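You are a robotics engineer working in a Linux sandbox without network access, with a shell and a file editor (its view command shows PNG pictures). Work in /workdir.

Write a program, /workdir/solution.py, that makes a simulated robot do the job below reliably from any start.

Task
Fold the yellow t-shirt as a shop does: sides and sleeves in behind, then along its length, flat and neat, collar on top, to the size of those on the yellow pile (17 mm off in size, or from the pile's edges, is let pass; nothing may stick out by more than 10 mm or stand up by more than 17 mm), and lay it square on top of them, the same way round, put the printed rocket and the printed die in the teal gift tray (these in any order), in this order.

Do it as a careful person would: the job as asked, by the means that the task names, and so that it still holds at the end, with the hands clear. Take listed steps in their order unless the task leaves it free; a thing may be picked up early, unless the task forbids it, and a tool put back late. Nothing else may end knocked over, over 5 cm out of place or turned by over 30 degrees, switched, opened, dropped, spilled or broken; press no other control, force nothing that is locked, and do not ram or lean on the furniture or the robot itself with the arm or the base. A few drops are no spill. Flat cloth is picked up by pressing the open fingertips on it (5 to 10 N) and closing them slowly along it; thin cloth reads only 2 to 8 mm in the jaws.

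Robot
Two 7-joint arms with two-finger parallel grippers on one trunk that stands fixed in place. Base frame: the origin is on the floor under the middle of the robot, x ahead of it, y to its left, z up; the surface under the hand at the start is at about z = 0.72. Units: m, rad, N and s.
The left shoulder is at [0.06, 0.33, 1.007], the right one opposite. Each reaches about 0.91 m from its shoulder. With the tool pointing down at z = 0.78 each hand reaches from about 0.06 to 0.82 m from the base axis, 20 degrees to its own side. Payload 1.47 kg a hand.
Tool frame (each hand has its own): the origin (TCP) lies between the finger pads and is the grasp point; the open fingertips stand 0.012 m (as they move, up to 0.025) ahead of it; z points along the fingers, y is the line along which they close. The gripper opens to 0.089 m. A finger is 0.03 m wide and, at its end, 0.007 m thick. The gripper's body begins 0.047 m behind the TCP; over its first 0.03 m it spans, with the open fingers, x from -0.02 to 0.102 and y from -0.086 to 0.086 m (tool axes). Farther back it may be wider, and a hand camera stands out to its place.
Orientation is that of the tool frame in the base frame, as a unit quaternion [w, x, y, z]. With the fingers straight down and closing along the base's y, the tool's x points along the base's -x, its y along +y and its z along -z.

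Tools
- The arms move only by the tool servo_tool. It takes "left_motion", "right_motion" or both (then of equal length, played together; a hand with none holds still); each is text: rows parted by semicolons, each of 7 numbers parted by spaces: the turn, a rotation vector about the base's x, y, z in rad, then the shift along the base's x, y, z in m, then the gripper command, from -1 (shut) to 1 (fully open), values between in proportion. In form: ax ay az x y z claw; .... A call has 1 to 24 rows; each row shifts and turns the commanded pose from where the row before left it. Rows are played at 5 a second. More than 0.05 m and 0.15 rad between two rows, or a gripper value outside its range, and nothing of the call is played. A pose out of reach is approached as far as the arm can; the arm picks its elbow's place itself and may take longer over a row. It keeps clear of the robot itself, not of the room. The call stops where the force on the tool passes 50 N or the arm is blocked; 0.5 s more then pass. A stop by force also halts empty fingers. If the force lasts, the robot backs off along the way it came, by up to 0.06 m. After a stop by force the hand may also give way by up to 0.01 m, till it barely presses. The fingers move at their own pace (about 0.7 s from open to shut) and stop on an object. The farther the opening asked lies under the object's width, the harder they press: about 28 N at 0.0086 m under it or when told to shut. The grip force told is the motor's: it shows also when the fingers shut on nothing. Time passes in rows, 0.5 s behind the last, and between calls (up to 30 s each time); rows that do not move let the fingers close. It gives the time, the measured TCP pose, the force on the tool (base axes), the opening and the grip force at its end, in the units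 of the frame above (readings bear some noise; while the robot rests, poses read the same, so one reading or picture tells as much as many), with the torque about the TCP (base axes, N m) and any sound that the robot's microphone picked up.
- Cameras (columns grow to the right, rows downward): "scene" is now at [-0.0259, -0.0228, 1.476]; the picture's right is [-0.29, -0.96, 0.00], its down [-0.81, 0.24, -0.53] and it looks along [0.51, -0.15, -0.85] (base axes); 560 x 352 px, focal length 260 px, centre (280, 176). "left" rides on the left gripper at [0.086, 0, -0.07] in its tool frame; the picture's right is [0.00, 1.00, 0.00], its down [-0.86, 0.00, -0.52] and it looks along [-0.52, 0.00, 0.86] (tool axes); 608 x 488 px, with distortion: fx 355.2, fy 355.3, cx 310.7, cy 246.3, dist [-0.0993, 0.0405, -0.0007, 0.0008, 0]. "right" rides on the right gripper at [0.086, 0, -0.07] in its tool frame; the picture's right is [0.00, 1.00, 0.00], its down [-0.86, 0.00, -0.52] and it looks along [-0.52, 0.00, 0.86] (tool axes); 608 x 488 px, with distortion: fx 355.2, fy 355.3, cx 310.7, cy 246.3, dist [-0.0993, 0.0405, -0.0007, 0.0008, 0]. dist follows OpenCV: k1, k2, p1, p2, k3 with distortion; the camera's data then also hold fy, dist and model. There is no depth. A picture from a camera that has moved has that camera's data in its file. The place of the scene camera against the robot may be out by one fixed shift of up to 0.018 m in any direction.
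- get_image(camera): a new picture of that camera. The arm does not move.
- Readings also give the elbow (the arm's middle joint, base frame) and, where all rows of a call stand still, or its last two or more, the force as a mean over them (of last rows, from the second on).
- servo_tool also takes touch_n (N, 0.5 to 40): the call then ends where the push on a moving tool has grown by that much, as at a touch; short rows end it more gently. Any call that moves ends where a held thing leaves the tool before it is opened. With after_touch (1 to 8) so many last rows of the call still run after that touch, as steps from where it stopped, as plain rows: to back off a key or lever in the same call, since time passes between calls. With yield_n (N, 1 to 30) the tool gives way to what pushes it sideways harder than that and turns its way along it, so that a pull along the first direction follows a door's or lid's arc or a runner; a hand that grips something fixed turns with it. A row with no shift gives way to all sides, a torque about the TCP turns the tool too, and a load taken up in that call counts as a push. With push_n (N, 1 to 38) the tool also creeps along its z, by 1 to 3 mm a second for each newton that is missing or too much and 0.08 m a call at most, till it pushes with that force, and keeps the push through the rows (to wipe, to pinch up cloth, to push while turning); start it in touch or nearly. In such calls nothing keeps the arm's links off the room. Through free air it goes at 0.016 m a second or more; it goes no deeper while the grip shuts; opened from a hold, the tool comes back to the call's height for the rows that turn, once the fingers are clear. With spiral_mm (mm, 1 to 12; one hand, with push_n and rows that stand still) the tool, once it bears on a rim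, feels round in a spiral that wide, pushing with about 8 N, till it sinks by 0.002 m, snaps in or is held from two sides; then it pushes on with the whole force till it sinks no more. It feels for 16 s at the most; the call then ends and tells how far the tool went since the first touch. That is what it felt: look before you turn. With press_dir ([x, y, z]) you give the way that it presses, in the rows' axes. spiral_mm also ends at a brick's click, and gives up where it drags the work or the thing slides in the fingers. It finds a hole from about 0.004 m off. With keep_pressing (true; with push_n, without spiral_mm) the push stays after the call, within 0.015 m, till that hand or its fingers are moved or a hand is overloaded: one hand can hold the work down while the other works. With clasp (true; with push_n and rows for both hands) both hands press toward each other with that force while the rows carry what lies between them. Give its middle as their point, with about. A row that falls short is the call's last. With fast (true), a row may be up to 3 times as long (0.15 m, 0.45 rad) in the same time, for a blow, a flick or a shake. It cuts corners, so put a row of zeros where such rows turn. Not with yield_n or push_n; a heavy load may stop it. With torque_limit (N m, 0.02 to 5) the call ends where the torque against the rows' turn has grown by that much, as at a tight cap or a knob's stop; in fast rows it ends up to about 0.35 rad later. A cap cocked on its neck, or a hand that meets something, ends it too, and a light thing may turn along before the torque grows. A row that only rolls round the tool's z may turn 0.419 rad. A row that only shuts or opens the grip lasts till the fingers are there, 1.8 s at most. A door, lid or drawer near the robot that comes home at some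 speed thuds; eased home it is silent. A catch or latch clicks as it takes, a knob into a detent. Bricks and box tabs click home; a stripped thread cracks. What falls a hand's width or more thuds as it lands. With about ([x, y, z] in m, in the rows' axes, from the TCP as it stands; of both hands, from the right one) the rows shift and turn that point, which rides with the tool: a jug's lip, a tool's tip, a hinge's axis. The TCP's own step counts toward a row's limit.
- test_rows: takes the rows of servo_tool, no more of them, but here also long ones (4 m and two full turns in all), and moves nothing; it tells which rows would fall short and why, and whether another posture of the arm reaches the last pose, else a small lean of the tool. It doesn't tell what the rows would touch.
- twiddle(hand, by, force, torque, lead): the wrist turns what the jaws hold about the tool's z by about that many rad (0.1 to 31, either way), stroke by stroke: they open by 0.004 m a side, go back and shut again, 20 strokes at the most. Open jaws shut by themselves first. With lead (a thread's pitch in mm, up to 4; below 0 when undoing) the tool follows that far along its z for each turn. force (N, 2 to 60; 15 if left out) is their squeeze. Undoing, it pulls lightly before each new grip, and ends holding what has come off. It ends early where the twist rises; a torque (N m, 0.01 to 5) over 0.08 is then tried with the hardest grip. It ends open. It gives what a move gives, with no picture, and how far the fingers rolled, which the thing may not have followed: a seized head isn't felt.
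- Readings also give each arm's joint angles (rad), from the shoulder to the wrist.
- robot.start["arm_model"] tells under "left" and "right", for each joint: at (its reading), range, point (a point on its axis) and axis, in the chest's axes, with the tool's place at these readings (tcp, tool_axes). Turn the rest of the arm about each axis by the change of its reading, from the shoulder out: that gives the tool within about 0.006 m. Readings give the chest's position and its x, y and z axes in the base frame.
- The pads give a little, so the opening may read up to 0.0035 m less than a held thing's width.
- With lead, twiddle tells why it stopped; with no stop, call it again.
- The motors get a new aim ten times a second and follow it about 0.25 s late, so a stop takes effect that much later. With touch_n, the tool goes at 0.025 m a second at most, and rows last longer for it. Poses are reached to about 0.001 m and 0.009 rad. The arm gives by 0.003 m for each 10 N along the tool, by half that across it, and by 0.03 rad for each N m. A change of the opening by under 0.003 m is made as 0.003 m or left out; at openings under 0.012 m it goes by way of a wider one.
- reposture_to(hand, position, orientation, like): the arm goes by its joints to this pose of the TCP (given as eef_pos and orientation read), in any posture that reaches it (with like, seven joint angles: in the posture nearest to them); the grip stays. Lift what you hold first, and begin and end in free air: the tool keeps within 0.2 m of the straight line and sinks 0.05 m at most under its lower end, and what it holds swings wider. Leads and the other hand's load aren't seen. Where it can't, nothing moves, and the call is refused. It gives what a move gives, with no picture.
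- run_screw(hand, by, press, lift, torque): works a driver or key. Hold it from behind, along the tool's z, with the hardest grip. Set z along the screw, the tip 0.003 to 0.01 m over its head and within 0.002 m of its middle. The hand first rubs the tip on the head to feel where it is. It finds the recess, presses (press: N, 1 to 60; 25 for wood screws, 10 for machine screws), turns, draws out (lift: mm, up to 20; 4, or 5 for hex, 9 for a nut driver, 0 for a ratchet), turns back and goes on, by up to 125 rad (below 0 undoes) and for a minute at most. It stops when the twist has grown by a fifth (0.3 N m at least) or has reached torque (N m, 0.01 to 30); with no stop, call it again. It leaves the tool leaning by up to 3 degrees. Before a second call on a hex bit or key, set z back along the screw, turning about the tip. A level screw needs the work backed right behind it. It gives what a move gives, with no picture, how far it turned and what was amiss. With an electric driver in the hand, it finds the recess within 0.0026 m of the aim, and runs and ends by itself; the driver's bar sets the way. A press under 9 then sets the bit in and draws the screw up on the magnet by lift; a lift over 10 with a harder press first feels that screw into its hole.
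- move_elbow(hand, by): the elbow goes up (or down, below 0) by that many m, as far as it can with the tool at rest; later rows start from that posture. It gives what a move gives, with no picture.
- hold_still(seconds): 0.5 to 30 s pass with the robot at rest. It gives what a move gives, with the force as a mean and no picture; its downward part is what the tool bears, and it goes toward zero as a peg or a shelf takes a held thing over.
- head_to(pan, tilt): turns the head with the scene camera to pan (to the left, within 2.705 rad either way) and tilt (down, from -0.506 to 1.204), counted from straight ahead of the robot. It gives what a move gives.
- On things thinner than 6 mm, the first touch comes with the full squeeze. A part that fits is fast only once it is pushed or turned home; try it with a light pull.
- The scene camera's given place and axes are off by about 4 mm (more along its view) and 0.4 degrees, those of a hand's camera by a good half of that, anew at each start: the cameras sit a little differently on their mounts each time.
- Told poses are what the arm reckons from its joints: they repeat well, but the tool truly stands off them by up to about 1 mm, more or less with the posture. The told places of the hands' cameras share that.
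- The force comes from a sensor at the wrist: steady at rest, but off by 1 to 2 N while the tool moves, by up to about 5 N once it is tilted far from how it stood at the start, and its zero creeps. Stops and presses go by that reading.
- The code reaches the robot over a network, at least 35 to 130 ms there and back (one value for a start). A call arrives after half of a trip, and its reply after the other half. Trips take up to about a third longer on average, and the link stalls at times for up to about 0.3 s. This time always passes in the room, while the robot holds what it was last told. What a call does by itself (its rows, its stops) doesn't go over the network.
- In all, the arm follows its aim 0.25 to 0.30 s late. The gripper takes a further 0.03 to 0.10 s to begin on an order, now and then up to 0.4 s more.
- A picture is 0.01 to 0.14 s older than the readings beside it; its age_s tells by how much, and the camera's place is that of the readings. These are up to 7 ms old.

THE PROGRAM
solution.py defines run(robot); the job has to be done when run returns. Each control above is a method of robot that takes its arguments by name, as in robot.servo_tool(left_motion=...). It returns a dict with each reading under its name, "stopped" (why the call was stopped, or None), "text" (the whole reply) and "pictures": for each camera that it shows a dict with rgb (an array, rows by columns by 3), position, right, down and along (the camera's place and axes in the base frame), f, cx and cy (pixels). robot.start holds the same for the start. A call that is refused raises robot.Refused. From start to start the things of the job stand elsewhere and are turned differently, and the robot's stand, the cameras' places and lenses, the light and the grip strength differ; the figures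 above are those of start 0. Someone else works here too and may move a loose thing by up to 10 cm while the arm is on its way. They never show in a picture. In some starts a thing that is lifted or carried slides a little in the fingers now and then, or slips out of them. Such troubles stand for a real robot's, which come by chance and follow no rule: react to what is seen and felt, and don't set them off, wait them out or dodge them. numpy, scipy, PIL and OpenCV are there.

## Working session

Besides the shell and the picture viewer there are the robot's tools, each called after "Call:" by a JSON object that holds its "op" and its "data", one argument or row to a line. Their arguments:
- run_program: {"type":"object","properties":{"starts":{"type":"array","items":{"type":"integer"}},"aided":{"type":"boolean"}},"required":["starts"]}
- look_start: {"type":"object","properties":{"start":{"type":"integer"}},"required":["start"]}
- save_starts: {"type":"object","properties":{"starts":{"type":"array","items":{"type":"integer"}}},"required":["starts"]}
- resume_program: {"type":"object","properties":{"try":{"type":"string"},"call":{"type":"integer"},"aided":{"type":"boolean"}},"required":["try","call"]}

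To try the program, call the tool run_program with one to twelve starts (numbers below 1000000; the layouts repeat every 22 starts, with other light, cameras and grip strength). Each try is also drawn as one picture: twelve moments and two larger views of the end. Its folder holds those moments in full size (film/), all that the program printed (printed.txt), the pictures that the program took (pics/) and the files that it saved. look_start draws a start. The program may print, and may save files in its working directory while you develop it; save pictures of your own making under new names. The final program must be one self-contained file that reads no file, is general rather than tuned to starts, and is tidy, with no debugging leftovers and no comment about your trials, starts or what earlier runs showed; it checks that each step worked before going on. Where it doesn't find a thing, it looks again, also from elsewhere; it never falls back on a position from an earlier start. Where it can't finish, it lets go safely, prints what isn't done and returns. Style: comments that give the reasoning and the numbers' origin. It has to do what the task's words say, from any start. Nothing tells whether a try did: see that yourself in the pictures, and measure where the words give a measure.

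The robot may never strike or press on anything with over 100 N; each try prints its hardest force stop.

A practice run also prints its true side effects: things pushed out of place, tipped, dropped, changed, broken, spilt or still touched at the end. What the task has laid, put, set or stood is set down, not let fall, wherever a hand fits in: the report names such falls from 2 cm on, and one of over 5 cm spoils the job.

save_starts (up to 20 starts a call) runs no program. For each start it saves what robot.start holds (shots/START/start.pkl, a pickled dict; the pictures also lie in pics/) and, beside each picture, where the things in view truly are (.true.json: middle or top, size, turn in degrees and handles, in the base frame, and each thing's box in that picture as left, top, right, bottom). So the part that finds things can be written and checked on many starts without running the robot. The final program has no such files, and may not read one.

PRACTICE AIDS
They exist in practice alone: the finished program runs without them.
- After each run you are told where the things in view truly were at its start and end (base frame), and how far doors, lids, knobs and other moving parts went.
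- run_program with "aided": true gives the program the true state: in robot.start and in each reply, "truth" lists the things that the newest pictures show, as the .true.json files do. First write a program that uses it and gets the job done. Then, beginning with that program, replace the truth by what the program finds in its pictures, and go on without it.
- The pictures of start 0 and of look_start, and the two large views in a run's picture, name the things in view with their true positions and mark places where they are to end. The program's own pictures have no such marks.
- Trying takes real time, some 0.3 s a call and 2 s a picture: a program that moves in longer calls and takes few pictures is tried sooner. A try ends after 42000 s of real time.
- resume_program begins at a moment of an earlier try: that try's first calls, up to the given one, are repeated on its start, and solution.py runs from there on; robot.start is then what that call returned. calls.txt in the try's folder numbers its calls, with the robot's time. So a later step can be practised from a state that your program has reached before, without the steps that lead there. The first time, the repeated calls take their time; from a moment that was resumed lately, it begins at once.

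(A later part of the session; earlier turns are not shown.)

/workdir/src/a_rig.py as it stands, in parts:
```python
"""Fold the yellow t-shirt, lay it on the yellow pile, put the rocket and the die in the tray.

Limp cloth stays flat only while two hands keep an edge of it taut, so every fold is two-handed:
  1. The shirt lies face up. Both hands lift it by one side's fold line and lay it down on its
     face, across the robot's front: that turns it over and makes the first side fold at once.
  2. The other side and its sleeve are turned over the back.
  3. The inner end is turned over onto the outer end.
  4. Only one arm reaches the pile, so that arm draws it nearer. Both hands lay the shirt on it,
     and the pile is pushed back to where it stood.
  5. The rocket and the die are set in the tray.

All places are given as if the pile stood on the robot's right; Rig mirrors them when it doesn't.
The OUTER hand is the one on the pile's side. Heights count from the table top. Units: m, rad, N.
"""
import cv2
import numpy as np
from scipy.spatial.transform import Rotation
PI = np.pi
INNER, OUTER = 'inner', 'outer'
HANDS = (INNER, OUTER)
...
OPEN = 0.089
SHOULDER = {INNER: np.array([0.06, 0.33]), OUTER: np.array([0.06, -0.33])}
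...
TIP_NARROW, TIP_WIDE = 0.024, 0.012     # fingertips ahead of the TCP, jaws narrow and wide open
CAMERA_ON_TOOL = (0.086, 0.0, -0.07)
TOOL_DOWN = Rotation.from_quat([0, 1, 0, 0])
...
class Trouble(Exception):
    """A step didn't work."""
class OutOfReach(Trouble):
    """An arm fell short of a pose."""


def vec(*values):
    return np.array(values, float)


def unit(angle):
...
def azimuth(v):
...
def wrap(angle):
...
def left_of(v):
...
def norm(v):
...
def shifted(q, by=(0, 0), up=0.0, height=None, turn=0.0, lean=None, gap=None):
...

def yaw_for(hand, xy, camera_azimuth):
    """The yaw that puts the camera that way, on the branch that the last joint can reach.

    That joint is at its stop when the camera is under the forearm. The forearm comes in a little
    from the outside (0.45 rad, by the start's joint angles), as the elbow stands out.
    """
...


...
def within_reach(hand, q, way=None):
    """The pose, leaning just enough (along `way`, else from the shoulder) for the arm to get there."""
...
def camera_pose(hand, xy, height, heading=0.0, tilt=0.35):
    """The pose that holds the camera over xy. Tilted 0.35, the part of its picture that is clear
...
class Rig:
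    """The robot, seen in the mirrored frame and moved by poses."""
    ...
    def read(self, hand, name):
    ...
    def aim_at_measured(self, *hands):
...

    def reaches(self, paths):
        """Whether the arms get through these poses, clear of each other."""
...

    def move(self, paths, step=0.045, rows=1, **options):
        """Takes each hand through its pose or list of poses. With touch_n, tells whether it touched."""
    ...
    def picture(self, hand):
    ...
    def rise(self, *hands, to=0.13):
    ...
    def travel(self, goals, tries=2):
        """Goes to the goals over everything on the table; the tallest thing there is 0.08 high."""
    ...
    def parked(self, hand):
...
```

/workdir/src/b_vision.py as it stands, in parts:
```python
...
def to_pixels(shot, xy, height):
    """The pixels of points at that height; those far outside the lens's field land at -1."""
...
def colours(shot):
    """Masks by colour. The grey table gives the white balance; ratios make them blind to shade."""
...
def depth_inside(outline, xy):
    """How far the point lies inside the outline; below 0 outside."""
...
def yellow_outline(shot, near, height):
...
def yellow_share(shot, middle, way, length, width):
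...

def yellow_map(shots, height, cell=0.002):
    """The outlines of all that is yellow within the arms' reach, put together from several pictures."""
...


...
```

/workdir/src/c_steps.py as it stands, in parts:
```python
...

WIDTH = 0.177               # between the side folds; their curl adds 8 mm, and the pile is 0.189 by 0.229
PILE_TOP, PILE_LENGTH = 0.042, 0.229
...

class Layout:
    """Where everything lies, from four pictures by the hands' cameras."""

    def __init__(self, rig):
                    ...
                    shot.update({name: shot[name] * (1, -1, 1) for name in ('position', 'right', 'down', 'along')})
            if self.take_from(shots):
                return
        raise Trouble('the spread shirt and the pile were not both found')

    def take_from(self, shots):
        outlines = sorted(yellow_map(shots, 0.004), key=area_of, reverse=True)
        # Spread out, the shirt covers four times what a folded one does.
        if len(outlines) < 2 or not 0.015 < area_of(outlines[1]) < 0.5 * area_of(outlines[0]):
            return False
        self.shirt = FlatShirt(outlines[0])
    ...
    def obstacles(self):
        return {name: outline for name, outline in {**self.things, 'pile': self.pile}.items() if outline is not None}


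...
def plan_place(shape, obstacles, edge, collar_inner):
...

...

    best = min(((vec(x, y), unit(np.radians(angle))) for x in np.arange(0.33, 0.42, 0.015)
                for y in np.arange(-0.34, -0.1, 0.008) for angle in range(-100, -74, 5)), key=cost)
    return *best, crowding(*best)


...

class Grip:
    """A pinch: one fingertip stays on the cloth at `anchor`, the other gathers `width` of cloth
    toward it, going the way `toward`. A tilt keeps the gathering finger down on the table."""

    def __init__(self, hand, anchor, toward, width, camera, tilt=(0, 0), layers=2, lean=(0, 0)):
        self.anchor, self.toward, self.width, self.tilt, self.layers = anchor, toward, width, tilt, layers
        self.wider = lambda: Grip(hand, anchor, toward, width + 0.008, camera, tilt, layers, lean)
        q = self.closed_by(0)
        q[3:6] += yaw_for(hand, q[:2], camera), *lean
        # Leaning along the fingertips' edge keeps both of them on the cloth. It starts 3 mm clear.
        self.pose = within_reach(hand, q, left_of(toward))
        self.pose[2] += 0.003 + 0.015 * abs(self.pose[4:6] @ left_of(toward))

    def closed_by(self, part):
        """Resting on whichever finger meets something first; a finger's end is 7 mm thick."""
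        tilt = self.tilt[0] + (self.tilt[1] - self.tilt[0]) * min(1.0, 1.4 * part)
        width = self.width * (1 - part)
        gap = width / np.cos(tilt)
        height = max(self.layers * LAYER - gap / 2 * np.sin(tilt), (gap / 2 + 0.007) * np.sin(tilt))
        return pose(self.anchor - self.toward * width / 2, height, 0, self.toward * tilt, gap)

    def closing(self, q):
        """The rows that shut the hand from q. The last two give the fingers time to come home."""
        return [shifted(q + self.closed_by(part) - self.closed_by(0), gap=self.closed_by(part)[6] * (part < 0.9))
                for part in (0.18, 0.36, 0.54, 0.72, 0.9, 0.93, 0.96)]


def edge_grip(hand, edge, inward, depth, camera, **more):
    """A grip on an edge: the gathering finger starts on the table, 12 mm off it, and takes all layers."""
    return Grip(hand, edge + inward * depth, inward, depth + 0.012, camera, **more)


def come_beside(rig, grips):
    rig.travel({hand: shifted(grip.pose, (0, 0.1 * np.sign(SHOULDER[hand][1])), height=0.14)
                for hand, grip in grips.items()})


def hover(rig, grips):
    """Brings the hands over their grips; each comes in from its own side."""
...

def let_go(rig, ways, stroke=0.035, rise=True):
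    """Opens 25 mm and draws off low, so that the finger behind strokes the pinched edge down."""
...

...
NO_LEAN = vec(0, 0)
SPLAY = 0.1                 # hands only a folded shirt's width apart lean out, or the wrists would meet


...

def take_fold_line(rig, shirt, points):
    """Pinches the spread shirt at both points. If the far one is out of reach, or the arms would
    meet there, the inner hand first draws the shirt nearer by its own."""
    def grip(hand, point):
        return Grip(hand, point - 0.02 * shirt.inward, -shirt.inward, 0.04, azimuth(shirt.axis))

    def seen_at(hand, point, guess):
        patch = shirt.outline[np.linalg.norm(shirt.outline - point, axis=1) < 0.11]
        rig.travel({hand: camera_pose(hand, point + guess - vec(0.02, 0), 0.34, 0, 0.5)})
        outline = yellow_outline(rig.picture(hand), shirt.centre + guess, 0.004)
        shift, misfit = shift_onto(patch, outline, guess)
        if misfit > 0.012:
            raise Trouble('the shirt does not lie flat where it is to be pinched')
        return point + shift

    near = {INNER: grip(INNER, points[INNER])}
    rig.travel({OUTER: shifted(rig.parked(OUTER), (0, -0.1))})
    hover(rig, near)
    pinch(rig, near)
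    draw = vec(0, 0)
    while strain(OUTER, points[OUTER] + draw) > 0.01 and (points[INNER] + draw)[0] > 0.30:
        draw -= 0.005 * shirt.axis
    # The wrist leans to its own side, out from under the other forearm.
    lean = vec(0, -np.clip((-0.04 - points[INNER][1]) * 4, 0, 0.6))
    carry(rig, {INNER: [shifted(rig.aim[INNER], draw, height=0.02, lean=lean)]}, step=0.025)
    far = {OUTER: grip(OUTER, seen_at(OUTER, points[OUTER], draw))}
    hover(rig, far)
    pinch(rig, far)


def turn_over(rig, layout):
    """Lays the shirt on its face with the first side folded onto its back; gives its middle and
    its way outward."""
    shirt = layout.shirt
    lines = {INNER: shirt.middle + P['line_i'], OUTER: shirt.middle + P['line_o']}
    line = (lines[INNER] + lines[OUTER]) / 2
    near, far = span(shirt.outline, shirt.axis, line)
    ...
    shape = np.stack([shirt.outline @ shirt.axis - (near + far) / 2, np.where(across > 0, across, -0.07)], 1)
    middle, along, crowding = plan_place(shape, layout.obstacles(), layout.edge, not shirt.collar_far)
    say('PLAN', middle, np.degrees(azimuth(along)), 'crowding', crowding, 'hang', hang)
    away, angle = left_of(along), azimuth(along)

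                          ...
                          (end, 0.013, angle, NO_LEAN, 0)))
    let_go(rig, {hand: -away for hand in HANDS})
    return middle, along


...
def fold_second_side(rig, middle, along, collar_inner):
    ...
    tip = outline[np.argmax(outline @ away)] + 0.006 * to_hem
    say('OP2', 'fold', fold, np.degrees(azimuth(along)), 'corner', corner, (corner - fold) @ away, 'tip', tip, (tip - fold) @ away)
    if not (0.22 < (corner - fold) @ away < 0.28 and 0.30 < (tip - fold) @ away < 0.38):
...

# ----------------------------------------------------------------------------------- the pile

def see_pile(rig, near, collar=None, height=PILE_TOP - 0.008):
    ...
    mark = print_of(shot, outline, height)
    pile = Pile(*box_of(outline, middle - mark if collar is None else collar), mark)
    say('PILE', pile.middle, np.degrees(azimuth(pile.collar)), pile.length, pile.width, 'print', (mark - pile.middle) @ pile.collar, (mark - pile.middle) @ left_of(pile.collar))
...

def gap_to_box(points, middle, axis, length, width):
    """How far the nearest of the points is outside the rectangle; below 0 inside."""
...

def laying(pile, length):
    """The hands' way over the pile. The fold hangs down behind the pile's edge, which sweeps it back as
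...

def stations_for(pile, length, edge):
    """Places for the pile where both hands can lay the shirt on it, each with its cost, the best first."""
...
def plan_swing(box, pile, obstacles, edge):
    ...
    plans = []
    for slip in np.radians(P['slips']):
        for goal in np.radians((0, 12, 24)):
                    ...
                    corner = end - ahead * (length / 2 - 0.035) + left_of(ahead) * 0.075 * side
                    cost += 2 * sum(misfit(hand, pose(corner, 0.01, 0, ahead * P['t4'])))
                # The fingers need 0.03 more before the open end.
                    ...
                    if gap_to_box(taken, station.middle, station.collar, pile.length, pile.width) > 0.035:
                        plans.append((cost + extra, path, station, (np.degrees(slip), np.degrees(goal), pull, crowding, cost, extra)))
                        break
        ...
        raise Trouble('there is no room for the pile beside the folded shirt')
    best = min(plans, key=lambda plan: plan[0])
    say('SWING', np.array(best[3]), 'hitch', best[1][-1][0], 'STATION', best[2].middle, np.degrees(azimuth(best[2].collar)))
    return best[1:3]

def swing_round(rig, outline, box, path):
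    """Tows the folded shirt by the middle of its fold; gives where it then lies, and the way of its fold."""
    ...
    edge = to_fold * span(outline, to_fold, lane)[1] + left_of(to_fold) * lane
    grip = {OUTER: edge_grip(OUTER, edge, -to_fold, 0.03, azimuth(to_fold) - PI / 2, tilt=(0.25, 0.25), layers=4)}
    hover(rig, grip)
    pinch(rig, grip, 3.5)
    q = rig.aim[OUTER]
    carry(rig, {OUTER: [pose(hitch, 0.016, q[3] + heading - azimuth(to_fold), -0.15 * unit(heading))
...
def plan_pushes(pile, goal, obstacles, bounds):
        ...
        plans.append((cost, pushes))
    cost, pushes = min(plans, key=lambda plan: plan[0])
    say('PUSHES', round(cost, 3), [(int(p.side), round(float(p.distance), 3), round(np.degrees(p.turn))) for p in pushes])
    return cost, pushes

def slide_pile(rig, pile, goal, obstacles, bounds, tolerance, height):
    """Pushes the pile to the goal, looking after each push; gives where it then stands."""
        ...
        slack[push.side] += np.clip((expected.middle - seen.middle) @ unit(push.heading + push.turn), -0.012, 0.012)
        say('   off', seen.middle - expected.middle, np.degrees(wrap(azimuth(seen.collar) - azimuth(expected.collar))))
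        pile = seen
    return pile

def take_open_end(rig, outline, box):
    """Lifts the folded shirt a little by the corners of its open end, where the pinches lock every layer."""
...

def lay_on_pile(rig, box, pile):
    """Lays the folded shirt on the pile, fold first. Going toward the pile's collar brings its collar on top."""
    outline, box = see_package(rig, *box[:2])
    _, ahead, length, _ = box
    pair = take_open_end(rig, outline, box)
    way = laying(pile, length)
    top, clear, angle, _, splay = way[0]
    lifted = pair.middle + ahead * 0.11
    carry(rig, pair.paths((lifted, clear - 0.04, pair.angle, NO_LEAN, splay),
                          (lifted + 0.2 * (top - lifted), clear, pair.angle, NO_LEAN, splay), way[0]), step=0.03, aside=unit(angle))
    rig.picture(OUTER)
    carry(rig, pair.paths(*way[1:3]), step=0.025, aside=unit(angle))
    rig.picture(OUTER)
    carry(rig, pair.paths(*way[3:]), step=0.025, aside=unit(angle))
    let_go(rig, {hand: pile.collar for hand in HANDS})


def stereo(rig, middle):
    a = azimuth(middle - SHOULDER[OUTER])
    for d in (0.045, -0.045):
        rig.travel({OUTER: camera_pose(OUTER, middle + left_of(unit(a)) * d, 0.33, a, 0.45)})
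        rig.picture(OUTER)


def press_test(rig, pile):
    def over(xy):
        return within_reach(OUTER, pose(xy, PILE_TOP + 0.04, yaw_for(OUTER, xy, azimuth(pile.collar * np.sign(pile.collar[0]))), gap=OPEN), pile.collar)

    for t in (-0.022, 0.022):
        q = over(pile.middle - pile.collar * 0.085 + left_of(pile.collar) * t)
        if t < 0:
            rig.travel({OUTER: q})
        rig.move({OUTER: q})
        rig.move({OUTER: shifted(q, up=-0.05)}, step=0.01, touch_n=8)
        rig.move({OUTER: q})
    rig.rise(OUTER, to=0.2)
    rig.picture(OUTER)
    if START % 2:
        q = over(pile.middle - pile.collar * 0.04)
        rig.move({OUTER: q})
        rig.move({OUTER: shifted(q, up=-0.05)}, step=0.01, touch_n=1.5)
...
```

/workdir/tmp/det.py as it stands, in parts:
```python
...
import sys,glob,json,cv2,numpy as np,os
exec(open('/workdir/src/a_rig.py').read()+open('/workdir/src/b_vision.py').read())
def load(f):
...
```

```bash
cd /workdir
python3 - <<'E'
p='/workdir/src/c_steps.py'; s=open(p).read()
def rep(old,new,count=1):
    global s
    assert s.count(old)>=1,(old,s.count(old))
    assert count!=1 or s.count(old)==1,(old,s.count(old))
    s=s.replace(old,new)
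def between(a,b,new):
    global s
    i=s.index(a); j=s.index(b,i) if b else len(s); s=s[:i]+new+s[j:]

between("WIDTH = 0.177","class Layout",'''# The shirt is 0.332 wide and 0.443 long, up to the collar's tips, which stand 0.015 beyond the
# shoulders. Those on the pile are 0.189 by 0.229 at the most, and the two are 0.042 high.
SHIRT_LENGTH = 0.443
PILE_WIDTH, PILE_LENGTH, PILE_TOP = 0.189, 0.229, 0.042
WIDTH = 0.177               # between the side folds; their curl adds 8 mm
LAYER = 0.0009              # what one layer of the shirt adds to the jaws' opening
ROOM = {'pile': 0.025, 'die': 0.035, 'tray': 0.035, 'rocket': 0.06}     # kept free round the cloth


''')
rep('''            if self.take_from(shots):
                return
        raise Trouble('the spread shirt and the pile were not both found')
''','''            if self.take_from(shots):
                break
        else:
            raise Trouble('the spread shirt and the pile were not both found')
        # The cloth has to be kept clear of the small things, so none of them may stay unseen.
        for name, outline in self.things.items():
            if outline is None:
                self.things[name] = find(rig, name)
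''')
rep('''        return {name: outline for name, outline in {**self.things, 'pile': self.pile}.items() if outline is not None}
''','''        return {**self.things, 'pile': self.pile}


def find(rig, name, near=None):
    """A small thing's outline from close and straight above. Where it isn't, looks wider, then all over."""
    def look(xy, height):
        shot = rig.look(xy, height, INNER, azimuth(xy - SHOULDER[INNER]), 0.45)
        return best_sighting([shot], name)

    places = [] if near is None else [(near, 0.25), (near, 0.45)]
    places += [(vec(x, y), 0.45) for y in (0.12, 0.38, -0.1) for x in (0.66, 0.42)]
    for xy, height in places:
        outline = look(xy, height)
        for _ in range(3):
            if outline is None:
                break
            if height < 0.3 and norm(outline.mean(0) - xy) < 0.03:
                return outline
            xy, height = outline.mean(0), 0.25
            outline = look(xy, height)
    raise Trouble(f'the {name} was not found')
''')

between("class Grip:","def come_beside",'''class Grip:
    """A pinch: one fingertip stays on the cloth at `anchor`, the other gathers `width` of cloth
    toward it, going the way `toward`. Where the anchor stands on `layers` of cloth and the gathering
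    finger on the table, a tilt keeps both down."""

    def __init__(self, hand, anchor, toward, width, camera, layers=2, tilt=0.0):
        self.hand, self.anchor, self.toward, self.camera = hand, anchor, toward, camera
        self.width, self.layers, self.tilt = min(width, OPEN - 0.003), layers, tilt
        q = self.closed_by(0)
        q[3] = yaw_for(hand, q[:2], camera)
        # Leaning along the fingertips' edge keeps both of them on the cloth. It starts 3 mm clear.
        self.pose = within_reach(hand, q, left_of(toward))
        self.pose[2] += 0.003 + FINGER_WIDTH / 2 * abs(self.pose[4:6] @ left_of(toward))

    def greater(self):
        """A grip that starts farther out and ends deeper in, for a layer that this one missed."""
        return Grip(self.hand, self.anchor + 0.006 * self.toward, self.toward, self.width + 0.011, self.camera,
                    self.layers, self.tilt)

    def closed_by(self, part):
        """The pose that rests on whichever finger meets something first."""
        width = self.width * (1 - part)
        gap, slope = width / np.cos(self.tilt), np.sin(self.tilt)
        height = max(self.layers * LAYER - gap / 2 * slope, (gap / 2 + FINGER_END) * slope)
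        return pose(self.anchor - self.toward * width / 2, height - drawn_back(gap), 0, self.toward * self.tilt, gap)

    def closing(self, q):
        """The rows that shut the hand from q. The last two give the fingers time to come home."""
        return [shifted(q + self.closed_by(part) - self.closed_by(0), gap=self.closed_by(part)[6] * (part < 0.9))
                for part in (0.18, 0.36, 0.54, 0.72, 0.9, 0.93, 0.96)]


def edge_grip(hand, edge, inward, depth, camera, layers=2, tilt=0.1):
    """A grip on an edge: the gathering finger starts on the table, 12 mm off it, and takes all layers."""
    return Grip(hand, edge + inward * depth, inward, depth + 0.012, camera, layers, tilt)


''')
between("def come_beside","def let_go",'''def beside(grip):
    """Where a hand waits for its grip: on its own side of it, and over everything on the table."""
    return shifted(grip.pose, (0, 0.1 * np.sign(SHOULDER[grip.hand][1])), height=0.14)


def hover(rig, *grips):
    rig.travel({grip.hand: beside(grip) for grip in grips})
    rig.move({grip.hand: [within_reach(grip.hand, shifted(grip.pose, height=0.11)), shifted(grip.pose, up=0.05)]
              for grip in grips})
    rig.aim_at_measured(*(grip.hand for grip in grips))


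def pinch(rig, *grips, wanted=1, fewest=1):
    """Presses with 7 N, closes slowly and lifts a little. A hand whose opening tells of fewer layers
    than wanted lays them back and tries again; the third time, the fewest will do."""
    grips = {grip.hand: grip for grip in grips}
    for layers in (wanted, wanted, fewest):
        rig.move({hand: grip.pose for hand, grip in grips.items()}, step=0.03)
        # The hands go no deeper while they shut, so the press has to be there first.
        for _ in range(5):
            rig.move({hand: shifted(rig.aim[hand], up=-0.0005) for hand in grips}, rows=3, push_n=7)
            if all(rig.read(hand, 'contact_force')[2] > 4 for hand in grips):
                break
        rig.move({hand: grip.closing(rig.aim[hand]) for hand, grip in grips.items()}, push_n=7)
        rig.move({hand: shifted(rig.aim[hand], up=0.025) for hand in grips}, step=0.015)
        grips = {hand: grip.greater() for hand, grip in grips.items() if not rig.holds(hand, layers * LAYER)}
        if not grips:
            return
        rig.move({hand: shifted(rig.aim[hand], -0.008 * grip.toward, up=-0.012) for hand, grip in grips.items()},
                 step=0.015)
        let_go(rig, {hand: -grip.toward for hand, grip in grips.items()}, rise=False)
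        rig.move({hand: shifted(grip.pose, up=0.05) for hand, grip in grips.items()}, rows=2)
    put_down(rig)
    raise Missed('a pinch did not take the cloth')


def take_corners(rig, outline, ahead, depth, cameras, layers, lean, **counts):
    """Pinches both corners of the end from which the cloth goes `ahead`, `depth` from its very tip.

    A fingertip that isn't flat on the table rides over the lowest layers. Side by side the hands can't
    both stand upright, so they pinch in turn, and the first leans out of the second's way.
    """
    left = left_of(ahead)
    line = (outline @ ahead).min() + depth
    sides = span(outline, left, -line)
    grips = {}
    for hand, lane in ((INNER, sides[1] - 0.017), (OUTER, sides[0] + 0.017)):       # the finger's full width on it
        edge = span(outline, ahead, lane, 0.009)[0]
        grips[hand] = edge_grip(hand, ahead * edge + left * lane, ahead, line - edge, cameras[hand], layers)
    rig.travel({INNER: beside(grips[INNER]), OUTER: shifted(beside(grips[OUTER]), -0.04 * left)})
    hover(rig, grips[INNER])
    pinch(rig, grips[INNER], **counts)
    rig.move({INNER: shifted(rig.aim[INNER], up=-0.005, lean=ahead * grips[INNER].tilt - left * lean)})
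    hover(rig, grips[OUTER])
    pinch(rig, grips[OUTER], **counts)
    return Pair(rig)


def put_down(rig):
    """Lowers whatever is held till it touches or is just over the table, lets go and rises."""
    holding = [hand for hand in HANDS if rig.aim[hand][6] < LAYER]
    if holding:
        rig.move({hand: within_reach(hand, shifted(rig.aim[hand], height=0.012)) for hand in holding},
                 step=0.02, touch_n=4)
        rig.move({hand: shifted(rig.aim[hand], gap=min(OPEN, rig.read(hand, 'opening') + 0.02)) for hand in holding},
                 rows=3)
    rig.rise(*HANDS)


''')
rep('''SPLAY = 0.1                 # hands only a folded shirt's width apart lean out, or the wrists would meet
''','')

between("def take_fold_line","def turn_over",'''def take_fold_line(rig, shirt, points):
    """Pinches the spread shirt at both points. If the far one is out of reach, or the arms would
    meet there, the inner hand first draws the shirt nearer by its own."""
    def grip(hand, point):
        return Grip(hand, point - 0.02 * shirt.inward, -shirt.inward, 0.04, azimuth(shirt.axis))

    near = grip(INNER, points[INNER])
    rig.travel({OUTER: shifted(rig.parked(OUTER), (0, -0.1))})
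    hover(rig, near)
    if not lies_there(rig.picture(INNER), 'yellow', shirt.outline, 0.004, points[INNER]):
        put_down(rig)
        raise Missed('the shirt does not lie where it was seen')
    pinch(rig, near)
    draw = vec(0, 0)
    while strain(OUTER, points[OUTER] + draw) > 0.01 and (points[INNER] + draw)[0] > 0.30:
        draw -= 0.005 * shirt.axis
    # The wrist leans to its own side, out from under the other forearm.
    lean = vec(0, -np.clip((-0.04 - points[INNER][1]) * 4, 0, 0.6))
    carry(rig, {INNER: [shifted(rig.aim[INNER], draw, height=0.02, lean=lean)]}, step=0.025)

    # The far end follows only part of the way, so it is looked for anew.
    rig.travel({OUTER: camera_pose(OUTER, points[OUTER] + draw - vec(0.02, 0), 0.34, 0, 0.5)})
    outline = yellow_outline(rig.picture(OUTER), shirt.centre + draw, 0.004)
    patch = shirt.outline[np.linalg.norm(shirt.outline - points[OUTER], axis=1) < 0.11]
    shift, gap = shift_onto(patch, outline, draw)
    if gap > 0.012:
        put_down(rig)
        raise Missed('the shirt does not lie flat where it is to be pinched')
    far = grip(OUTER, points[OUTER] + shift)
    hover(rig, far)
    pinch(rig, far)


''')
rep('''def turn_over(rig, layout):
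    """Lays the shirt on its face with the first side folded onto its back; gives its middle and
    its way outward."""
    shirt = layout.shirt
    lines = {INNER: shirt.middle + P['line_i'], OUTER: shirt.middle + P['line_o']}
''','''def turn_over(rig):
    """Lays the shirt on its face with the first side folded onto its back. Gives the layout, the
    middle of that fold and its way outward."""
    layout = Layout(rig)
    shirt = layout.shirt
    # Half the folded width from the middle line, and 10 to 15 mm more, which the fold's curl takes up.
    lines = {INNER: shirt.middle + 0.098, OUTER: shirt.middle + 0.105}
''')
rep("""    say('PLAN', middle, np.degrees(azimuth(along)), 'crowding', crowding, 'hang', hang)
""","")
rep("middle, along, crowding = plan_place(","middle, along = plan_place(")
rep('''    best = min(((vec(x, y), unit(np.radians(angle))) for x in np.arange(0.33, 0.42, 0.015)
                for y in np.arange(-0.34, -0.1, 0.008) for angle in range(-100, -74, 5)), key=cost)
    return *best, crowding(*best)
''','''    return min(((vec(x, y), unit(np.radians(angle))) for x in np.arange(0.33, 0.42, 0.015)
                for y in np.arange(-0.34, -0.1, 0.008) for angle in range(-100, -74, 5)), key=cost)
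''')
rep('''    let_go(rig, {hand: -away for hand in HANDS})
    return middle, along
''','''    let_go(rig, {hand: -away for hand in HANDS})
    return layout, middle, along
''')

between("    say('OP2'","# ----------------------------------------------------------------------------------- the pile",'''    # By the shirt's size, the hem's corner should be 0.25 from the fold and the sleeve's tip 0.34.
    if not (0.22 < (corner - fold) @ away < 0.28 and 0.30 < (tip - fold) @ away < 0.38):
        raise Trouble('the turned shirt does not lie flat')
    hem_hand, sleeve_hand = (OUTER, INNER) if collar_inner else (INNER, OUTER)
    # The cameras face each other: that way the last joints stay in the middle of their range.
    camera = {INNER: azimuth(along), OUTER: azimuth(-along)}
    # Short pinches, as a long one would stay turned back.
    grips = (edge_grip(hem_hand, corner, -away, 0.022, camera[hem_hand]),
             edge_grip(sleeve_hand, tip - 0.002 * away, -away, 0.024, camera[sleeve_hand]))
    hover(rig, *grips)
    pinch(rig, *grips)
    paths = {}
    # Each corner goes to its mirror image in the fold, less some slack for the curl. The sleeve comes
    # to lie on the other one, and is drawn off the shoulder a little.
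    for hand, slack, height, aside in ((hem_hand, 0.006, 0.016, 0.0), (sleeve_hand, 0.010, 0.022, 0.006)):
        q = rig.aim[hand]
        flap = (q[:2] - fold) @ away - WIDTH - 0.003
        paths[hand] = arc(q, q[:2] - away * (2 * flap - slack) - to_hem * aside, height, 0.55 * flap - 0.012, away * 0.3)
    carry(rig, paths)
    let_go(rig, {hand: -away for hand in HANDS})
    return fold + away * WIDTH / 2, along


# How far the collar's tips go past the hem, which hides it. Where the hem is laid on top, the shirt is
# turned over later; that shifts the hem 22 mm toward the collar, of which the towing gives back 10.
COLLAR_PAST_HEM = {'collar on top': 0.033, 'hem on top': 0.028}


def fold_in_length(rig, middle, along, collar_inner):
    """Turns the inner end over onto the outer one; gives the middle of the result and its way outward."""
    outline = yellow_outline(rig.look(middle + vec(0.01, 0), 0.42, heading=azimuth(left_of(along))), middle, 0.008)
    s = outline @ along
    (near, near_way), (far, far_way) = (fit_side(outline, along, s.min() + 0.05, s.max() - 0.05, side) for side in (0, 1))
    along = unit(azimuth(near_way + far_way))
    away = left_of(along)
    if abs((far - near) @ away - WIDTH) > 0.035:
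        raise Trouble('the sides are not folded in to the width of the pile')
    # At the shoulders the turned-in flaps end 0.03 short of the collar's tips, so the pinch goes deeper.
    depth, wanted = (0.057, 4.5) if collar_inner else (0.031, 3)
    pair = take_corners(rig, outline, along, depth, {INNER: azimuth(away), OUTER: azimuth(-away)}, 4, 0.24, wanted=wanted)
    start = pair.middle
    stub = start @ along - (outline @ along).min()
    angle = azimuth(-away) - wrap(pair.angle - azimuth(-away))      # turning over mirrors the line of the hands

    def station(base, ahead, height, lean=0.0, splay=0.1):
        return base + along * ahead, height, angle, along * lean, splay

    # Drawing the shirt inward first brings its outer end within the inner hand's reach. The raised
    # half then hangs slack, which keeps the sleeves inside it.
    goal = start + along * (0.17 if collar_inner else 0.185)
    carry(rig, pair.paths(station(start, -0.01, 0.07), station(start, -0.06, 0.135), station(start, -0.14, 0.17, 0, 0.15)),
          step=0.035)
    carry(rig, pair.paths(station(goal, -0.26, 0.2), station(goal, -0.19, 0.178), station(goal, -0.11, 0.1)), step=0.04)

    # Each hand's camera now sees the outer end and its own side of it.
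    seen = {hand: yellow_outline(rig.picture(hand), goal - along * 0.04, 0.008) for hand in HANDS}
    end = max((outline @ along).max() for outline in seen.values())
    sides = span(seen[OUTER], away, 0.05 - end)[0], span(seen[INNER], away, 0.05 - end)[1]
    past = COLLAR_PAST_HEM['collar on top'] if collar_inner else -COLLAR_PAST_HEM['hem on top']
    goal = along * (end + past - stub) + away * np.mean(sides)
    carry(rig, pair.paths(station(goal, -0.03, 0.05, -0.15), station(goal, 0, 0.026, -0.3)), step=0.03)
    let_go(rig, {hand: along for hand in HANDS}, min(stub + 0.006, 0.052))
    return goal - along * 0.1, along


''')

between("    pile = Pile(*box_of(outline, middle - mark","def gap_to_box",'''    return Pile(*box_of(outline, middle - mark if collar is None else collar), mark)


def see_folded(rig, middle, way):
    """The folded shirt on the table: its outline, and its box, whose axis lies nearest to `way`."""
    shot = rig.look(middle + vec(0.01, 0), 0.36, heading=azimuth(middle - SHOULDER[OUTER]), tilt=0.4)
    outline = yellow_outline(shot, middle, 0.009)
    box = box_of(outline, way)
    if max(abs(box[2] - PILE_LENGTH), abs(box[3] - PILE_WIDTH)) > 0.045:
        raise Trouble('the shirt is not folded to the size of those on the pile')
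    return outline, box


''')
between("def laying","def stations_for",'''SPLAY = 0.15                # hands a folded shirt's width apart lean out, or the one would meet the other's camera


def laying(pile, length, stub=0.05, skew=0.0):
    """The hands' way over the pile, for a shirt held `stub` from its open end.

    The fold hangs down behind the pile's edge, which sweeps it back as the hands go on: set straight
    down, it would tuck under. The last stretch is low and draws the shirt straight.
    """
    facing = np.sign(pile.collar[0])
    angle = azimuth(left_of(pile.collar) * -facing) - skew * facing
    hang, edge, end = length - stub + 0.005, -PILE_LENGTH / 2, length / 2 - stub
    return [(pile.middle + pile.collar * ahead, PILE_TOP + height, angle, -pile.collar * lean, SPLAY)
            for ahead, height, lean in ((edge - 0.02, hang + 0.03, 0.15), (edge - 0.02, hang - 0.017, 0.15),
                                        (edge + 0.035, hang - 0.027, 0.15), (edge + 0.09, hang - 0.075, 0.15),
                                        (end - 0.04, 0.05, 0.2), (end, 0.02, 0.3))]


''')
rep("np.radians(P['slips'])","np.radians((60, 68, 76, 84))")
rep("ahead * P['t4'])))","ahead * 0.1)))")
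rep("plans.append((cost + extra, path, station, (np.degrees(slip), np.degrees(goal), pull, crowding, cost, extra)))","plans.append((cost + extra, path, station))")
between("    best = min(plans, key=lambda plan: plan[0])\n    say('SWING'","def swing_round","""    return min(plans, key=lambda plan: plan[0])[1:]


""")
rep('''    grip = {OUTER: edge_grip(OUTER, edge, -to_fold, 0.03, azimuth(to_fold) - PI / 2, tilt=(0.25, 0.25), layers=4)}
    hover(rig, grip)
    pinch(rig, grip, 3.5)
''','''    grip = edge_grip(OUTER, edge, -to_fold, 0.03, azimuth(to_fold) - PI / 2, layers=4, tilt=0.25)
    hover(rig, grip)
    pinch(rig, grip, wanted=3.5)
''')
between("    cost, pushes = min(plans, key=lambda plan: plan[0])\n    say('PUSHES'","def slide_pile","""    return min(plans, key=lambda plan: plan[0])


""")
rep("""        say('   off', seen.middle - expected.middle, np.degrees(wrap(azimuth(seen.collar) - azimuth(expected.collar))))
""","")
between("def take_open_end",None,'''def lay_on_pile(rig, box, pile):
    """Lays the folded shirt on the pile, fold first. Going toward the pile's collar brings its collar on top."""
    outline, (middle, ahead, length, _) = see_folded(rig, *box[:2])
    left, tip = left_of(ahead), (outline @ ahead).min()
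    # Pinches on the open end lock every layer, if they go 18 mm past the end of the shorter half.
    # The fold takes up 9 mm of the shirt's length.
    depth = np.clip(2 * length + 0.009 - SHIRT_LENGTH + 0.018, 0.048, 0.064)
    # Both cameras face outward: facing inward, the inner one would end under its forearm.
    pair = take_corners(rig, outline, ahead, depth, dict.fromkeys(HANDS, azimuth(-left)), 7, 0.38, wanted=5.3, fewest=3.5)
    pair.half += 0.002
    back = [(pair.middle + ahead * 0.025, 0.08, pair.angle, ahead * 0.2, SPLAY),
            (pair.middle - ahead * 0.012, 0.02, pair.angle, -ahead * 0.3, SPLAY)]

    def give_back(why):
        carry(rig, pair.paths(*back), step=0.025)
        let_go(rig, {hand: -ahead for hand in HANDS})
        raise Missed(why)

    carry(rig, pair.paths(back[0]), step=0.03)
    for hand, side in ((INNER, 1), (OUTER, -1)):
        corner = ahead * (tip + 0.025) + left * (pair.middle @ left + side * pair.half)
        if yellow_share(rig.picture(hand), corner, ahead, 0.016, 0.02) > 0.5:
            give_back('a layer of the folded shirt stayed on the table')

    # The hands get the same place on the pile as they have on the shirt.
    inward = left_of(pile.collar) * np.sign(pile.collar[0])
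    way = laying(Pile(pile.middle + inward * ((pair.middle - middle) @ left), pile.collar), length,
                 pair.middle @ ahead - tip, wrap(pair.angle - azimuth(-left)))
    over, clear = way[0][:2]
    lifted = pair.middle + ahead * 0.11
    rising = [(lifted, clear - 0.04, pair.angle, NO_LEAN, SPLAY),
              (lifted + 0.2 * (over - lifted), clear, pair.angle, NO_LEAN, SPLAY)]
    carry(rig, pair.paths(*rising, way[0]), step=0.03, aside=inward)
    if not lies_there(rig.picture(OUTER), 'yellow', rectangle(pile.middle, pile.collar, pile.length, pile.width),
                      PILE_TOP - 0.015, pile.middle + pile.collar * 0.07):
        carry(rig, pair.paths(*rising[::-1]), step=0.03, aside=inward)
        give_back('the pile does not stand where it was seen')
    carry(rig, pair.paths(*way[1:3]), step=0.025, aside=inward)
    carry(rig, pair.paths(*way[3:]), step=0.025, aside=inward)
    let_go(rig, {hand: pile.collar for hand in HANDS})


def press_flat(rig, pile):
    """Pats down the fold and the sleeves under the chest, four fingertip places across."""
    for ahead, aside in ((-0.085, -0.022), (-0.085, 0.022), (0.0, 0.022), (0.0, -0.022)):
        xy = pile.middle + pile.collar * ahead + left_of(pile.collar) * aside
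        yaw = yaw_for(OUTER, xy, azimuth(pile.collar * np.sign(pile.collar[0])))
        over = within_reach(OUTER, pose(xy, PILE_TOP + 0.04, yaw, gap=OPEN), pile.collar)
        if rig.aim[OUTER][2] > over[2] + 0.02:
            rig.travel({OUTER: over, INNER: rig.parked(INNER)})
        rig.move({OUTER: over})
        rig.move({OUTER: shifted(over, up=-0.05)}, step=0.01, touch_n=8)
        rig.move({OUTER: over})


def onto_pile(rig, layout, middle, along):
    """Brings shirt and pile together where both hands reach them, then puts the pile back."""
    outline, box = see_folded(rig, middle, -along)
    home = see_pile(rig, layout.pile.mean(0))
    path, station = plan_swing(box, home, layout.obstacles(), layout.edge)
    outline, box = see_folded(rig, *attempt(swing_round, rig, outline, box, path))
    things = np.concatenate(list(layout.things.values()))
    # The pile's middle stays well on the table.
    bounds = vec(layout.edge + 0.07, min(home.middle[1], -0.6) - 0.01)
    pile = home

    def fetch_and_lay():
        nonlocal pile
        pile = see_pile(rig, pile.middle, pile.collar)
        pile = slide_pile(rig, pile, station, np.concatenate([outline, things]), bounds, 0.015, PILE_TOP - 0.008)
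        # Pushing may have shifted the shirts on each other; the print tells where the top one is.
        to_middle = home.middle - home.mark
        top = Pile(pile.mark + norm(to_middle) * unit(azimuth(to_middle) + azimuth(pile.collar) - azimuth(home.collar)),
                   pile.collar, home.length, home.width)
        lay_on_pile(rig, box, top)
        press_flat(rig, top)

    try:
        attempt(fetch_and_lay)
    except Trouble:
        put_down(rig)
        slide_pile(rig, see_pile(rig, pile.middle, pile.collar), home, things, bounds, 0.015, PILE_TOP - 0.008)
        raise
    # The outline is now that of the third shirt, 20 mm higher.
    laid = see_pile(rig, pile.middle, pile.collar, PILE_TOP + 0.012)
    back = slide_pile(rig, laid, home, things, bounds, 0.005, PILE_TOP + 0.012)
    if max(laid.length - PILE_LENGTH, laid.width - PILE_WIDTH, norm(laid.mark - pile.mark)) > 0.03:
        raise Trouble('the shirt does not lie square on the pile')
    if norm(back.middle - home.middle) > 0.05:
        raise Trouble('the pile is not back in its place')


# ------------------------------------------------------------------------- the rocket and the die

TRAY_FLOOR, TRAY_RIM = 0.004, 0.03


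def thickest_part(outline):
    """The middle of the greatest circle inside the outline: the rocket's body, without its fins."""
    corner = outline.min(0) - 0.002
    mask = cv2.fillPoly(np.zeros((300, 300), np.uint8), [((outline - corner) / 0.0005).astype(np.int32)], 1)
    depth = cv2.distanceTransform(mask, cv2.DIST_L2, 5)
    rows, columns = np.nonzero(depth > 0.85 * depth.max())
    return corner + 0.0005 * vec(columns.mean(), rows.mean())


def plan_grip(name, outline, others):
    """The open hand's pose round the thing, and how wide that is between the fingers. The hand opens
    wide and takes it by the middle, unless something else leaves no room for that."""
    middle, axis, length, width = box_of(outline, unit(0))
    # The die measures 0.028. The rocket is 0.062 long, and its body is 0.024 thick.
    if name == 'die':
        height, holds = 0.008, [(middle, azimuth(axis) + i * PI / 2, 0.028) for i in range(4)]
    elif max(length, width) > 0.052:        # it lies on its side: take it across, else by nose and tail
        heading, body = azimuth(axis if length > width else left_of(axis)), thickest_part(outline)
        height, holds = 0.005, [(middle, heading + i * PI / 2, 0.062) if i % 2 else (body, heading + i * PI / 2, 0.024)
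                                for i in range(4)]
    else:                                   # it stands: the fingertips stay above its fins
        body = thickest_part(outline)
        height, holds = 0.022, [(body, i * PI / 6, 0.024) for i in range(12)]

    def cost(grip):
        xy, heading, size, spare, off = grip
        room = gap_to_box(others, xy, unit(heading), FINGER_WIDTH, size + spare + 2 * FINGER_END + 0.006)
        return (5 * max(0.0, 0.008 - room) + 0.002 * abs(wrap(heading - azimuth(xy - SHOULDER[INNER])))
                + 0.6 * size - 0.4 * spare + 1.5 * abs(off))

    xy, heading, size, spare, _ = min(((xy + unit(heading) * off, heading, size, spare, off) for xy, heading, size in holds
                                       for spare in (0.032, 0.016) for off in (0, -0.006, 0.006)), key=cost)
    q = pose(xy, height, yaw_for(INNER, xy, heading), gap=min(OPEN, size + spare))
    q = within_reach(INNER, q, unit(heading))
    return shifted(q, up=FINGER_WIDTH / 2 * norm(q[4:6])), size


def put_in_tray(rig, name, outline, tray, other):
    """Carries the thing low over the table and sets it down in the half of the tray away from the other."""
    def carry_to(q):
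        """Whatever is gripped reads over 0.02."""
        if rig.holds(INNER, 0.012):
            rig.move({INNER: q}, step=0.03)
        if not rig.holds(INNER, 0.012):
            rig.move({INNER: shifted(rig.aim[INNER], up=0.03, gap=0.05)})
            raise Missed(f'the {name} is not in the fingers')

    grip, size = plan_grip(name, outline, np.concatenate([tray, other]))
    over = shifted(grip, height=0.085)
    rig.travel({INNER: over})
    rig.move({INNER: over})
    # Someone may have moved it while the hand was on its way.
    if not any(norm(seen.mean(0) - outline.mean(0)) < 0.015 for seen in sightings(rig.picture(INNER), name)):
        raise Missed(f'the {name} does not stand where it was seen')
    if rig.move({INNER: grip}, step=0.02, touch_n=5):
        raise Missed(f'the fingers met something on their way down to the {name}')
    rig.move({INNER: shifted(grip, gap=size + 0.008)})
    grip = shifted(grip, gap=0)
    rig.move({INNER: grip}, rows=4)
    width = rig.read(INNER, 'opening')

    # The tray is 0.14 by 0.10 inside; the thing keeps 8 mm from its end.
    middle, axis, length, breadth = box_of(tray, unit(0))
    axis = axis if length > breadth else left_of(axis)
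    radius = np.linalg.norm(outline - grip[:2], axis=1).max()
    spot = middle - axis * min(0.036, 0.062 - radius) * np.sign((other.mean(0) - middle) @ axis)
    # The jaws open across the tray, where there is room for them.
    heading = azimuth(axis * np.sign(axis @ (spot - SHOULDER[INNER])))
    turn = yaw_for(INNER, spot, heading) - grip[3]
    lean = unit(azimuth(grip[4:6]) + turn) * norm(grip[4:6])
    down = within_reach(INNER, shifted(grip, spot - grip[:2], up=TRAY_FLOOR, turn=turn, lean=lean), unit(heading))
    # The rocket goes first, so neither has to pass over anything higher than the rim, or can fall far.
    lift = TRAY_RIM + 0.015
    carry_to(shifted(grip, up=lift))
    carry_to(shifted(down, up=lift - TRAY_FLOOR))
    if not lies_there(rig.picture(INNER), 'tray', tray, TRAY_RIM / 2, spot):
        down = grip
        carry_to(shifted(down, up=lift))
    carry_to(shifted(down, up=0.02))
    rig.move({INNER: shifted(down, up=-0.006)}, step=0.005, touch_n=2.5)
    rig.move({INNER: shifted(rig.aim[INNER], up=0.001, gap=min(OPEN, width + 0.018))}, rows=4)
    rig.move({INNER: shifted(rig.aim[INNER], height=0.09)}, step=0.025)


def fill_tray(rig, layout):
    """Looks at all three things before each go, and ends when it sees both in the tray."""
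    places = {name: outline.mean(0) for name, outline in layout.things.items()}
    why = 'it does not stay there'
    for _ in range(10):
        outlines = {name: find(rig, name, places[name]) for name in ('die', 'rocket', 'tray')}
        places = {name: outline.mean(0) for name, outline in outlines.items()}
        outside = [name for name in ('rocket', 'die') if depth_inside(outlines['tray'], places[name]) < 0.012]
        if not outside:
            return
        name, other = ('rocket', 'die') if 'rocket' in outside else ('die', 'rocket')
        try:
            put_in_tray(rig, name, outlines[name], outlines['tray'], outlines[other])
            places[name] = rig.aim[INNER][:2]
        except Missed as missed:
            why = missed
    raise Trouble(f'the {name} was not seen in the tray: {why}')


# ------------------------------------------------------------------------------------ the job

def attempt(step, *arguments):
    """Gives a step that can be tried again three tries."""
    for _ in range(2):
        try:
            return step(*arguments)
        except Missed:
            continue
    return step(*arguments)


def run(robot):
    rig = Rig(robot)
    to_do = ['folding the shirt', 'laying it on the pile', 'putting the rocket and the die in the tray']
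    try:
        layout, *place = attempt(turn_over, rig)
        for fold in (fold_second_side, fold_in_length):
            place = attempt(fold, rig, *place, not layout.shirt.collar_far)
        to_do.pop(0)
        onto_pile(rig, layout, *place)
        to_do.pop(0)
        fill_tray(rig, layout)
    except Exception as trouble:        # whatever it was, nothing may be left hanging from the hands
        print(f'Not done: {", ".join(to_do)} ({trouble}).')
        try:
            put_down(rig)
        except (Trouble, robot.Refused) as stuck:
            print(f'The hands could not be cleared ({stuck}).')
''')
open(p,'w').write(s)

p='/workdir/src/a_rig.py'; s=open(p).read()
between('"""Fold the yellow','import cv2','''"""Fold the yellow t-shirt, lay it on the yellow pile, put the rocket and the die in the tray.

Limp cloth stays flat only while two hands keep an edge of it taut, so every fold is two-handed:
  1. The shirt lies face up. Both hands lift it by one side's fold line and lay it down on its
     face, across the robot's front: that turns it over and makes the first side fold at once.
  2. The other side and its sleeve are turned over the back.
  3. The inner end is turned over onto the outer end.
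  4. Only one arm reaches the pile. That arm tows the folded shirt round till its open end faces
     the robot, and pushes the pile up beside it. Both hands lay the shirt on the pile, it is patted
     flat, and the pile is pushed back to where it stood.
  5. The rocket and the die are set in the tray.

All places are given as if the pile stood on the robot's right; Rig mirrors them when it doesn't.
The OUTER hand is the one on the pile's side. Heights count from the table top. Units: m, rad, N.
"""
''')
rep('''CAMERA_ON_TOOL =''','''FINGER_WIDTH, FINGER_END = 0.03, 0.007
CAMERA_ON_TOOL =''')
rep('''    """An arm fell short of a pose."""
''','''    """An arm fell short of a pose."""


class Missed(Trouble):
    """A step didn't work, but the hands are empty and it can be tried again."""
''')
rep('''def yaw_for(''','''def drawn_back(gap):
    """By how much the fingertips stand short of TIP_NARROW: they swing on links as the jaws open."""
    return (TIP_NARROW - TIP_WIDE) * (max(0.0, gap - 0.025) / (OPEN - 0.025)) ** 2


def yaw_for(''')
rep("(0.45 rad, by the start's joint angles), as the elbow stands out.","(0.45 rad), as the elbow stands out.")
between("    def reaches(self","    def move(self","")
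open(p,'w').write(s)

p='/workdir/src/b_vision.py'; s=open(p).read()
rep('''def yellow_map(''','''def lies_there(shot, colour, outline, height, around):
    """Whether, within 0.1 of that place, a thing still fills its outline and no more. Left out are
    the lower part of the picture, where the fingers are, and 12 mm on either side of the outline."""
    steps = np.linspace(-0.1, 0.1, 21)
    points = around + np.stack(np.meshgrid(steps, steps), -1).reshape(-1, 2)
    rows, columns = shot['rgb'].shape[:2]
    wrong = []
    for point, (column, row) in zip(points, to_pixels(shot, points, height).astype(int)):
        depth = depth_inside(outline, point)
        if abs(depth) > 0.012 and 0 < column < columns and 0 < row < 0.55 * rows:
            wrong.append(colours(shot)['grey' if depth > 0 else colour][row, column] > 0)
    return sum(wrong) <= 0.12 * len(wrong)


def yellow_map(''')
open(p,'w').write(s)
E
grep -n "say(\|P\[" src/c_steps.py; cat src/a_rig.py src/b_vision.py src/c_steps.py > /tmp/f.py; python3 -m pyflakes /tmp/f.py; python3 -m py_compile /tmp/f.py; python3 -c "
import numpy as np
for g in (.03,.04,.048,.056,.064,.068,.078,.089): print(g, round(12*(max(0,g-.025)/.064)**2,1), round((g/2-.008)**2/.105*1e3,1))"
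```

```text
0.03 0.1 0.5
0.04 0.7 1.4
0.048 1.5 2.4
0.056 2.8 3.8
0.064 4.5 5.5
0.068 5.4 6.4
0.078 8.2 9.2
0.089 12.0 12.7
python3.13: No module named pyflakes
```

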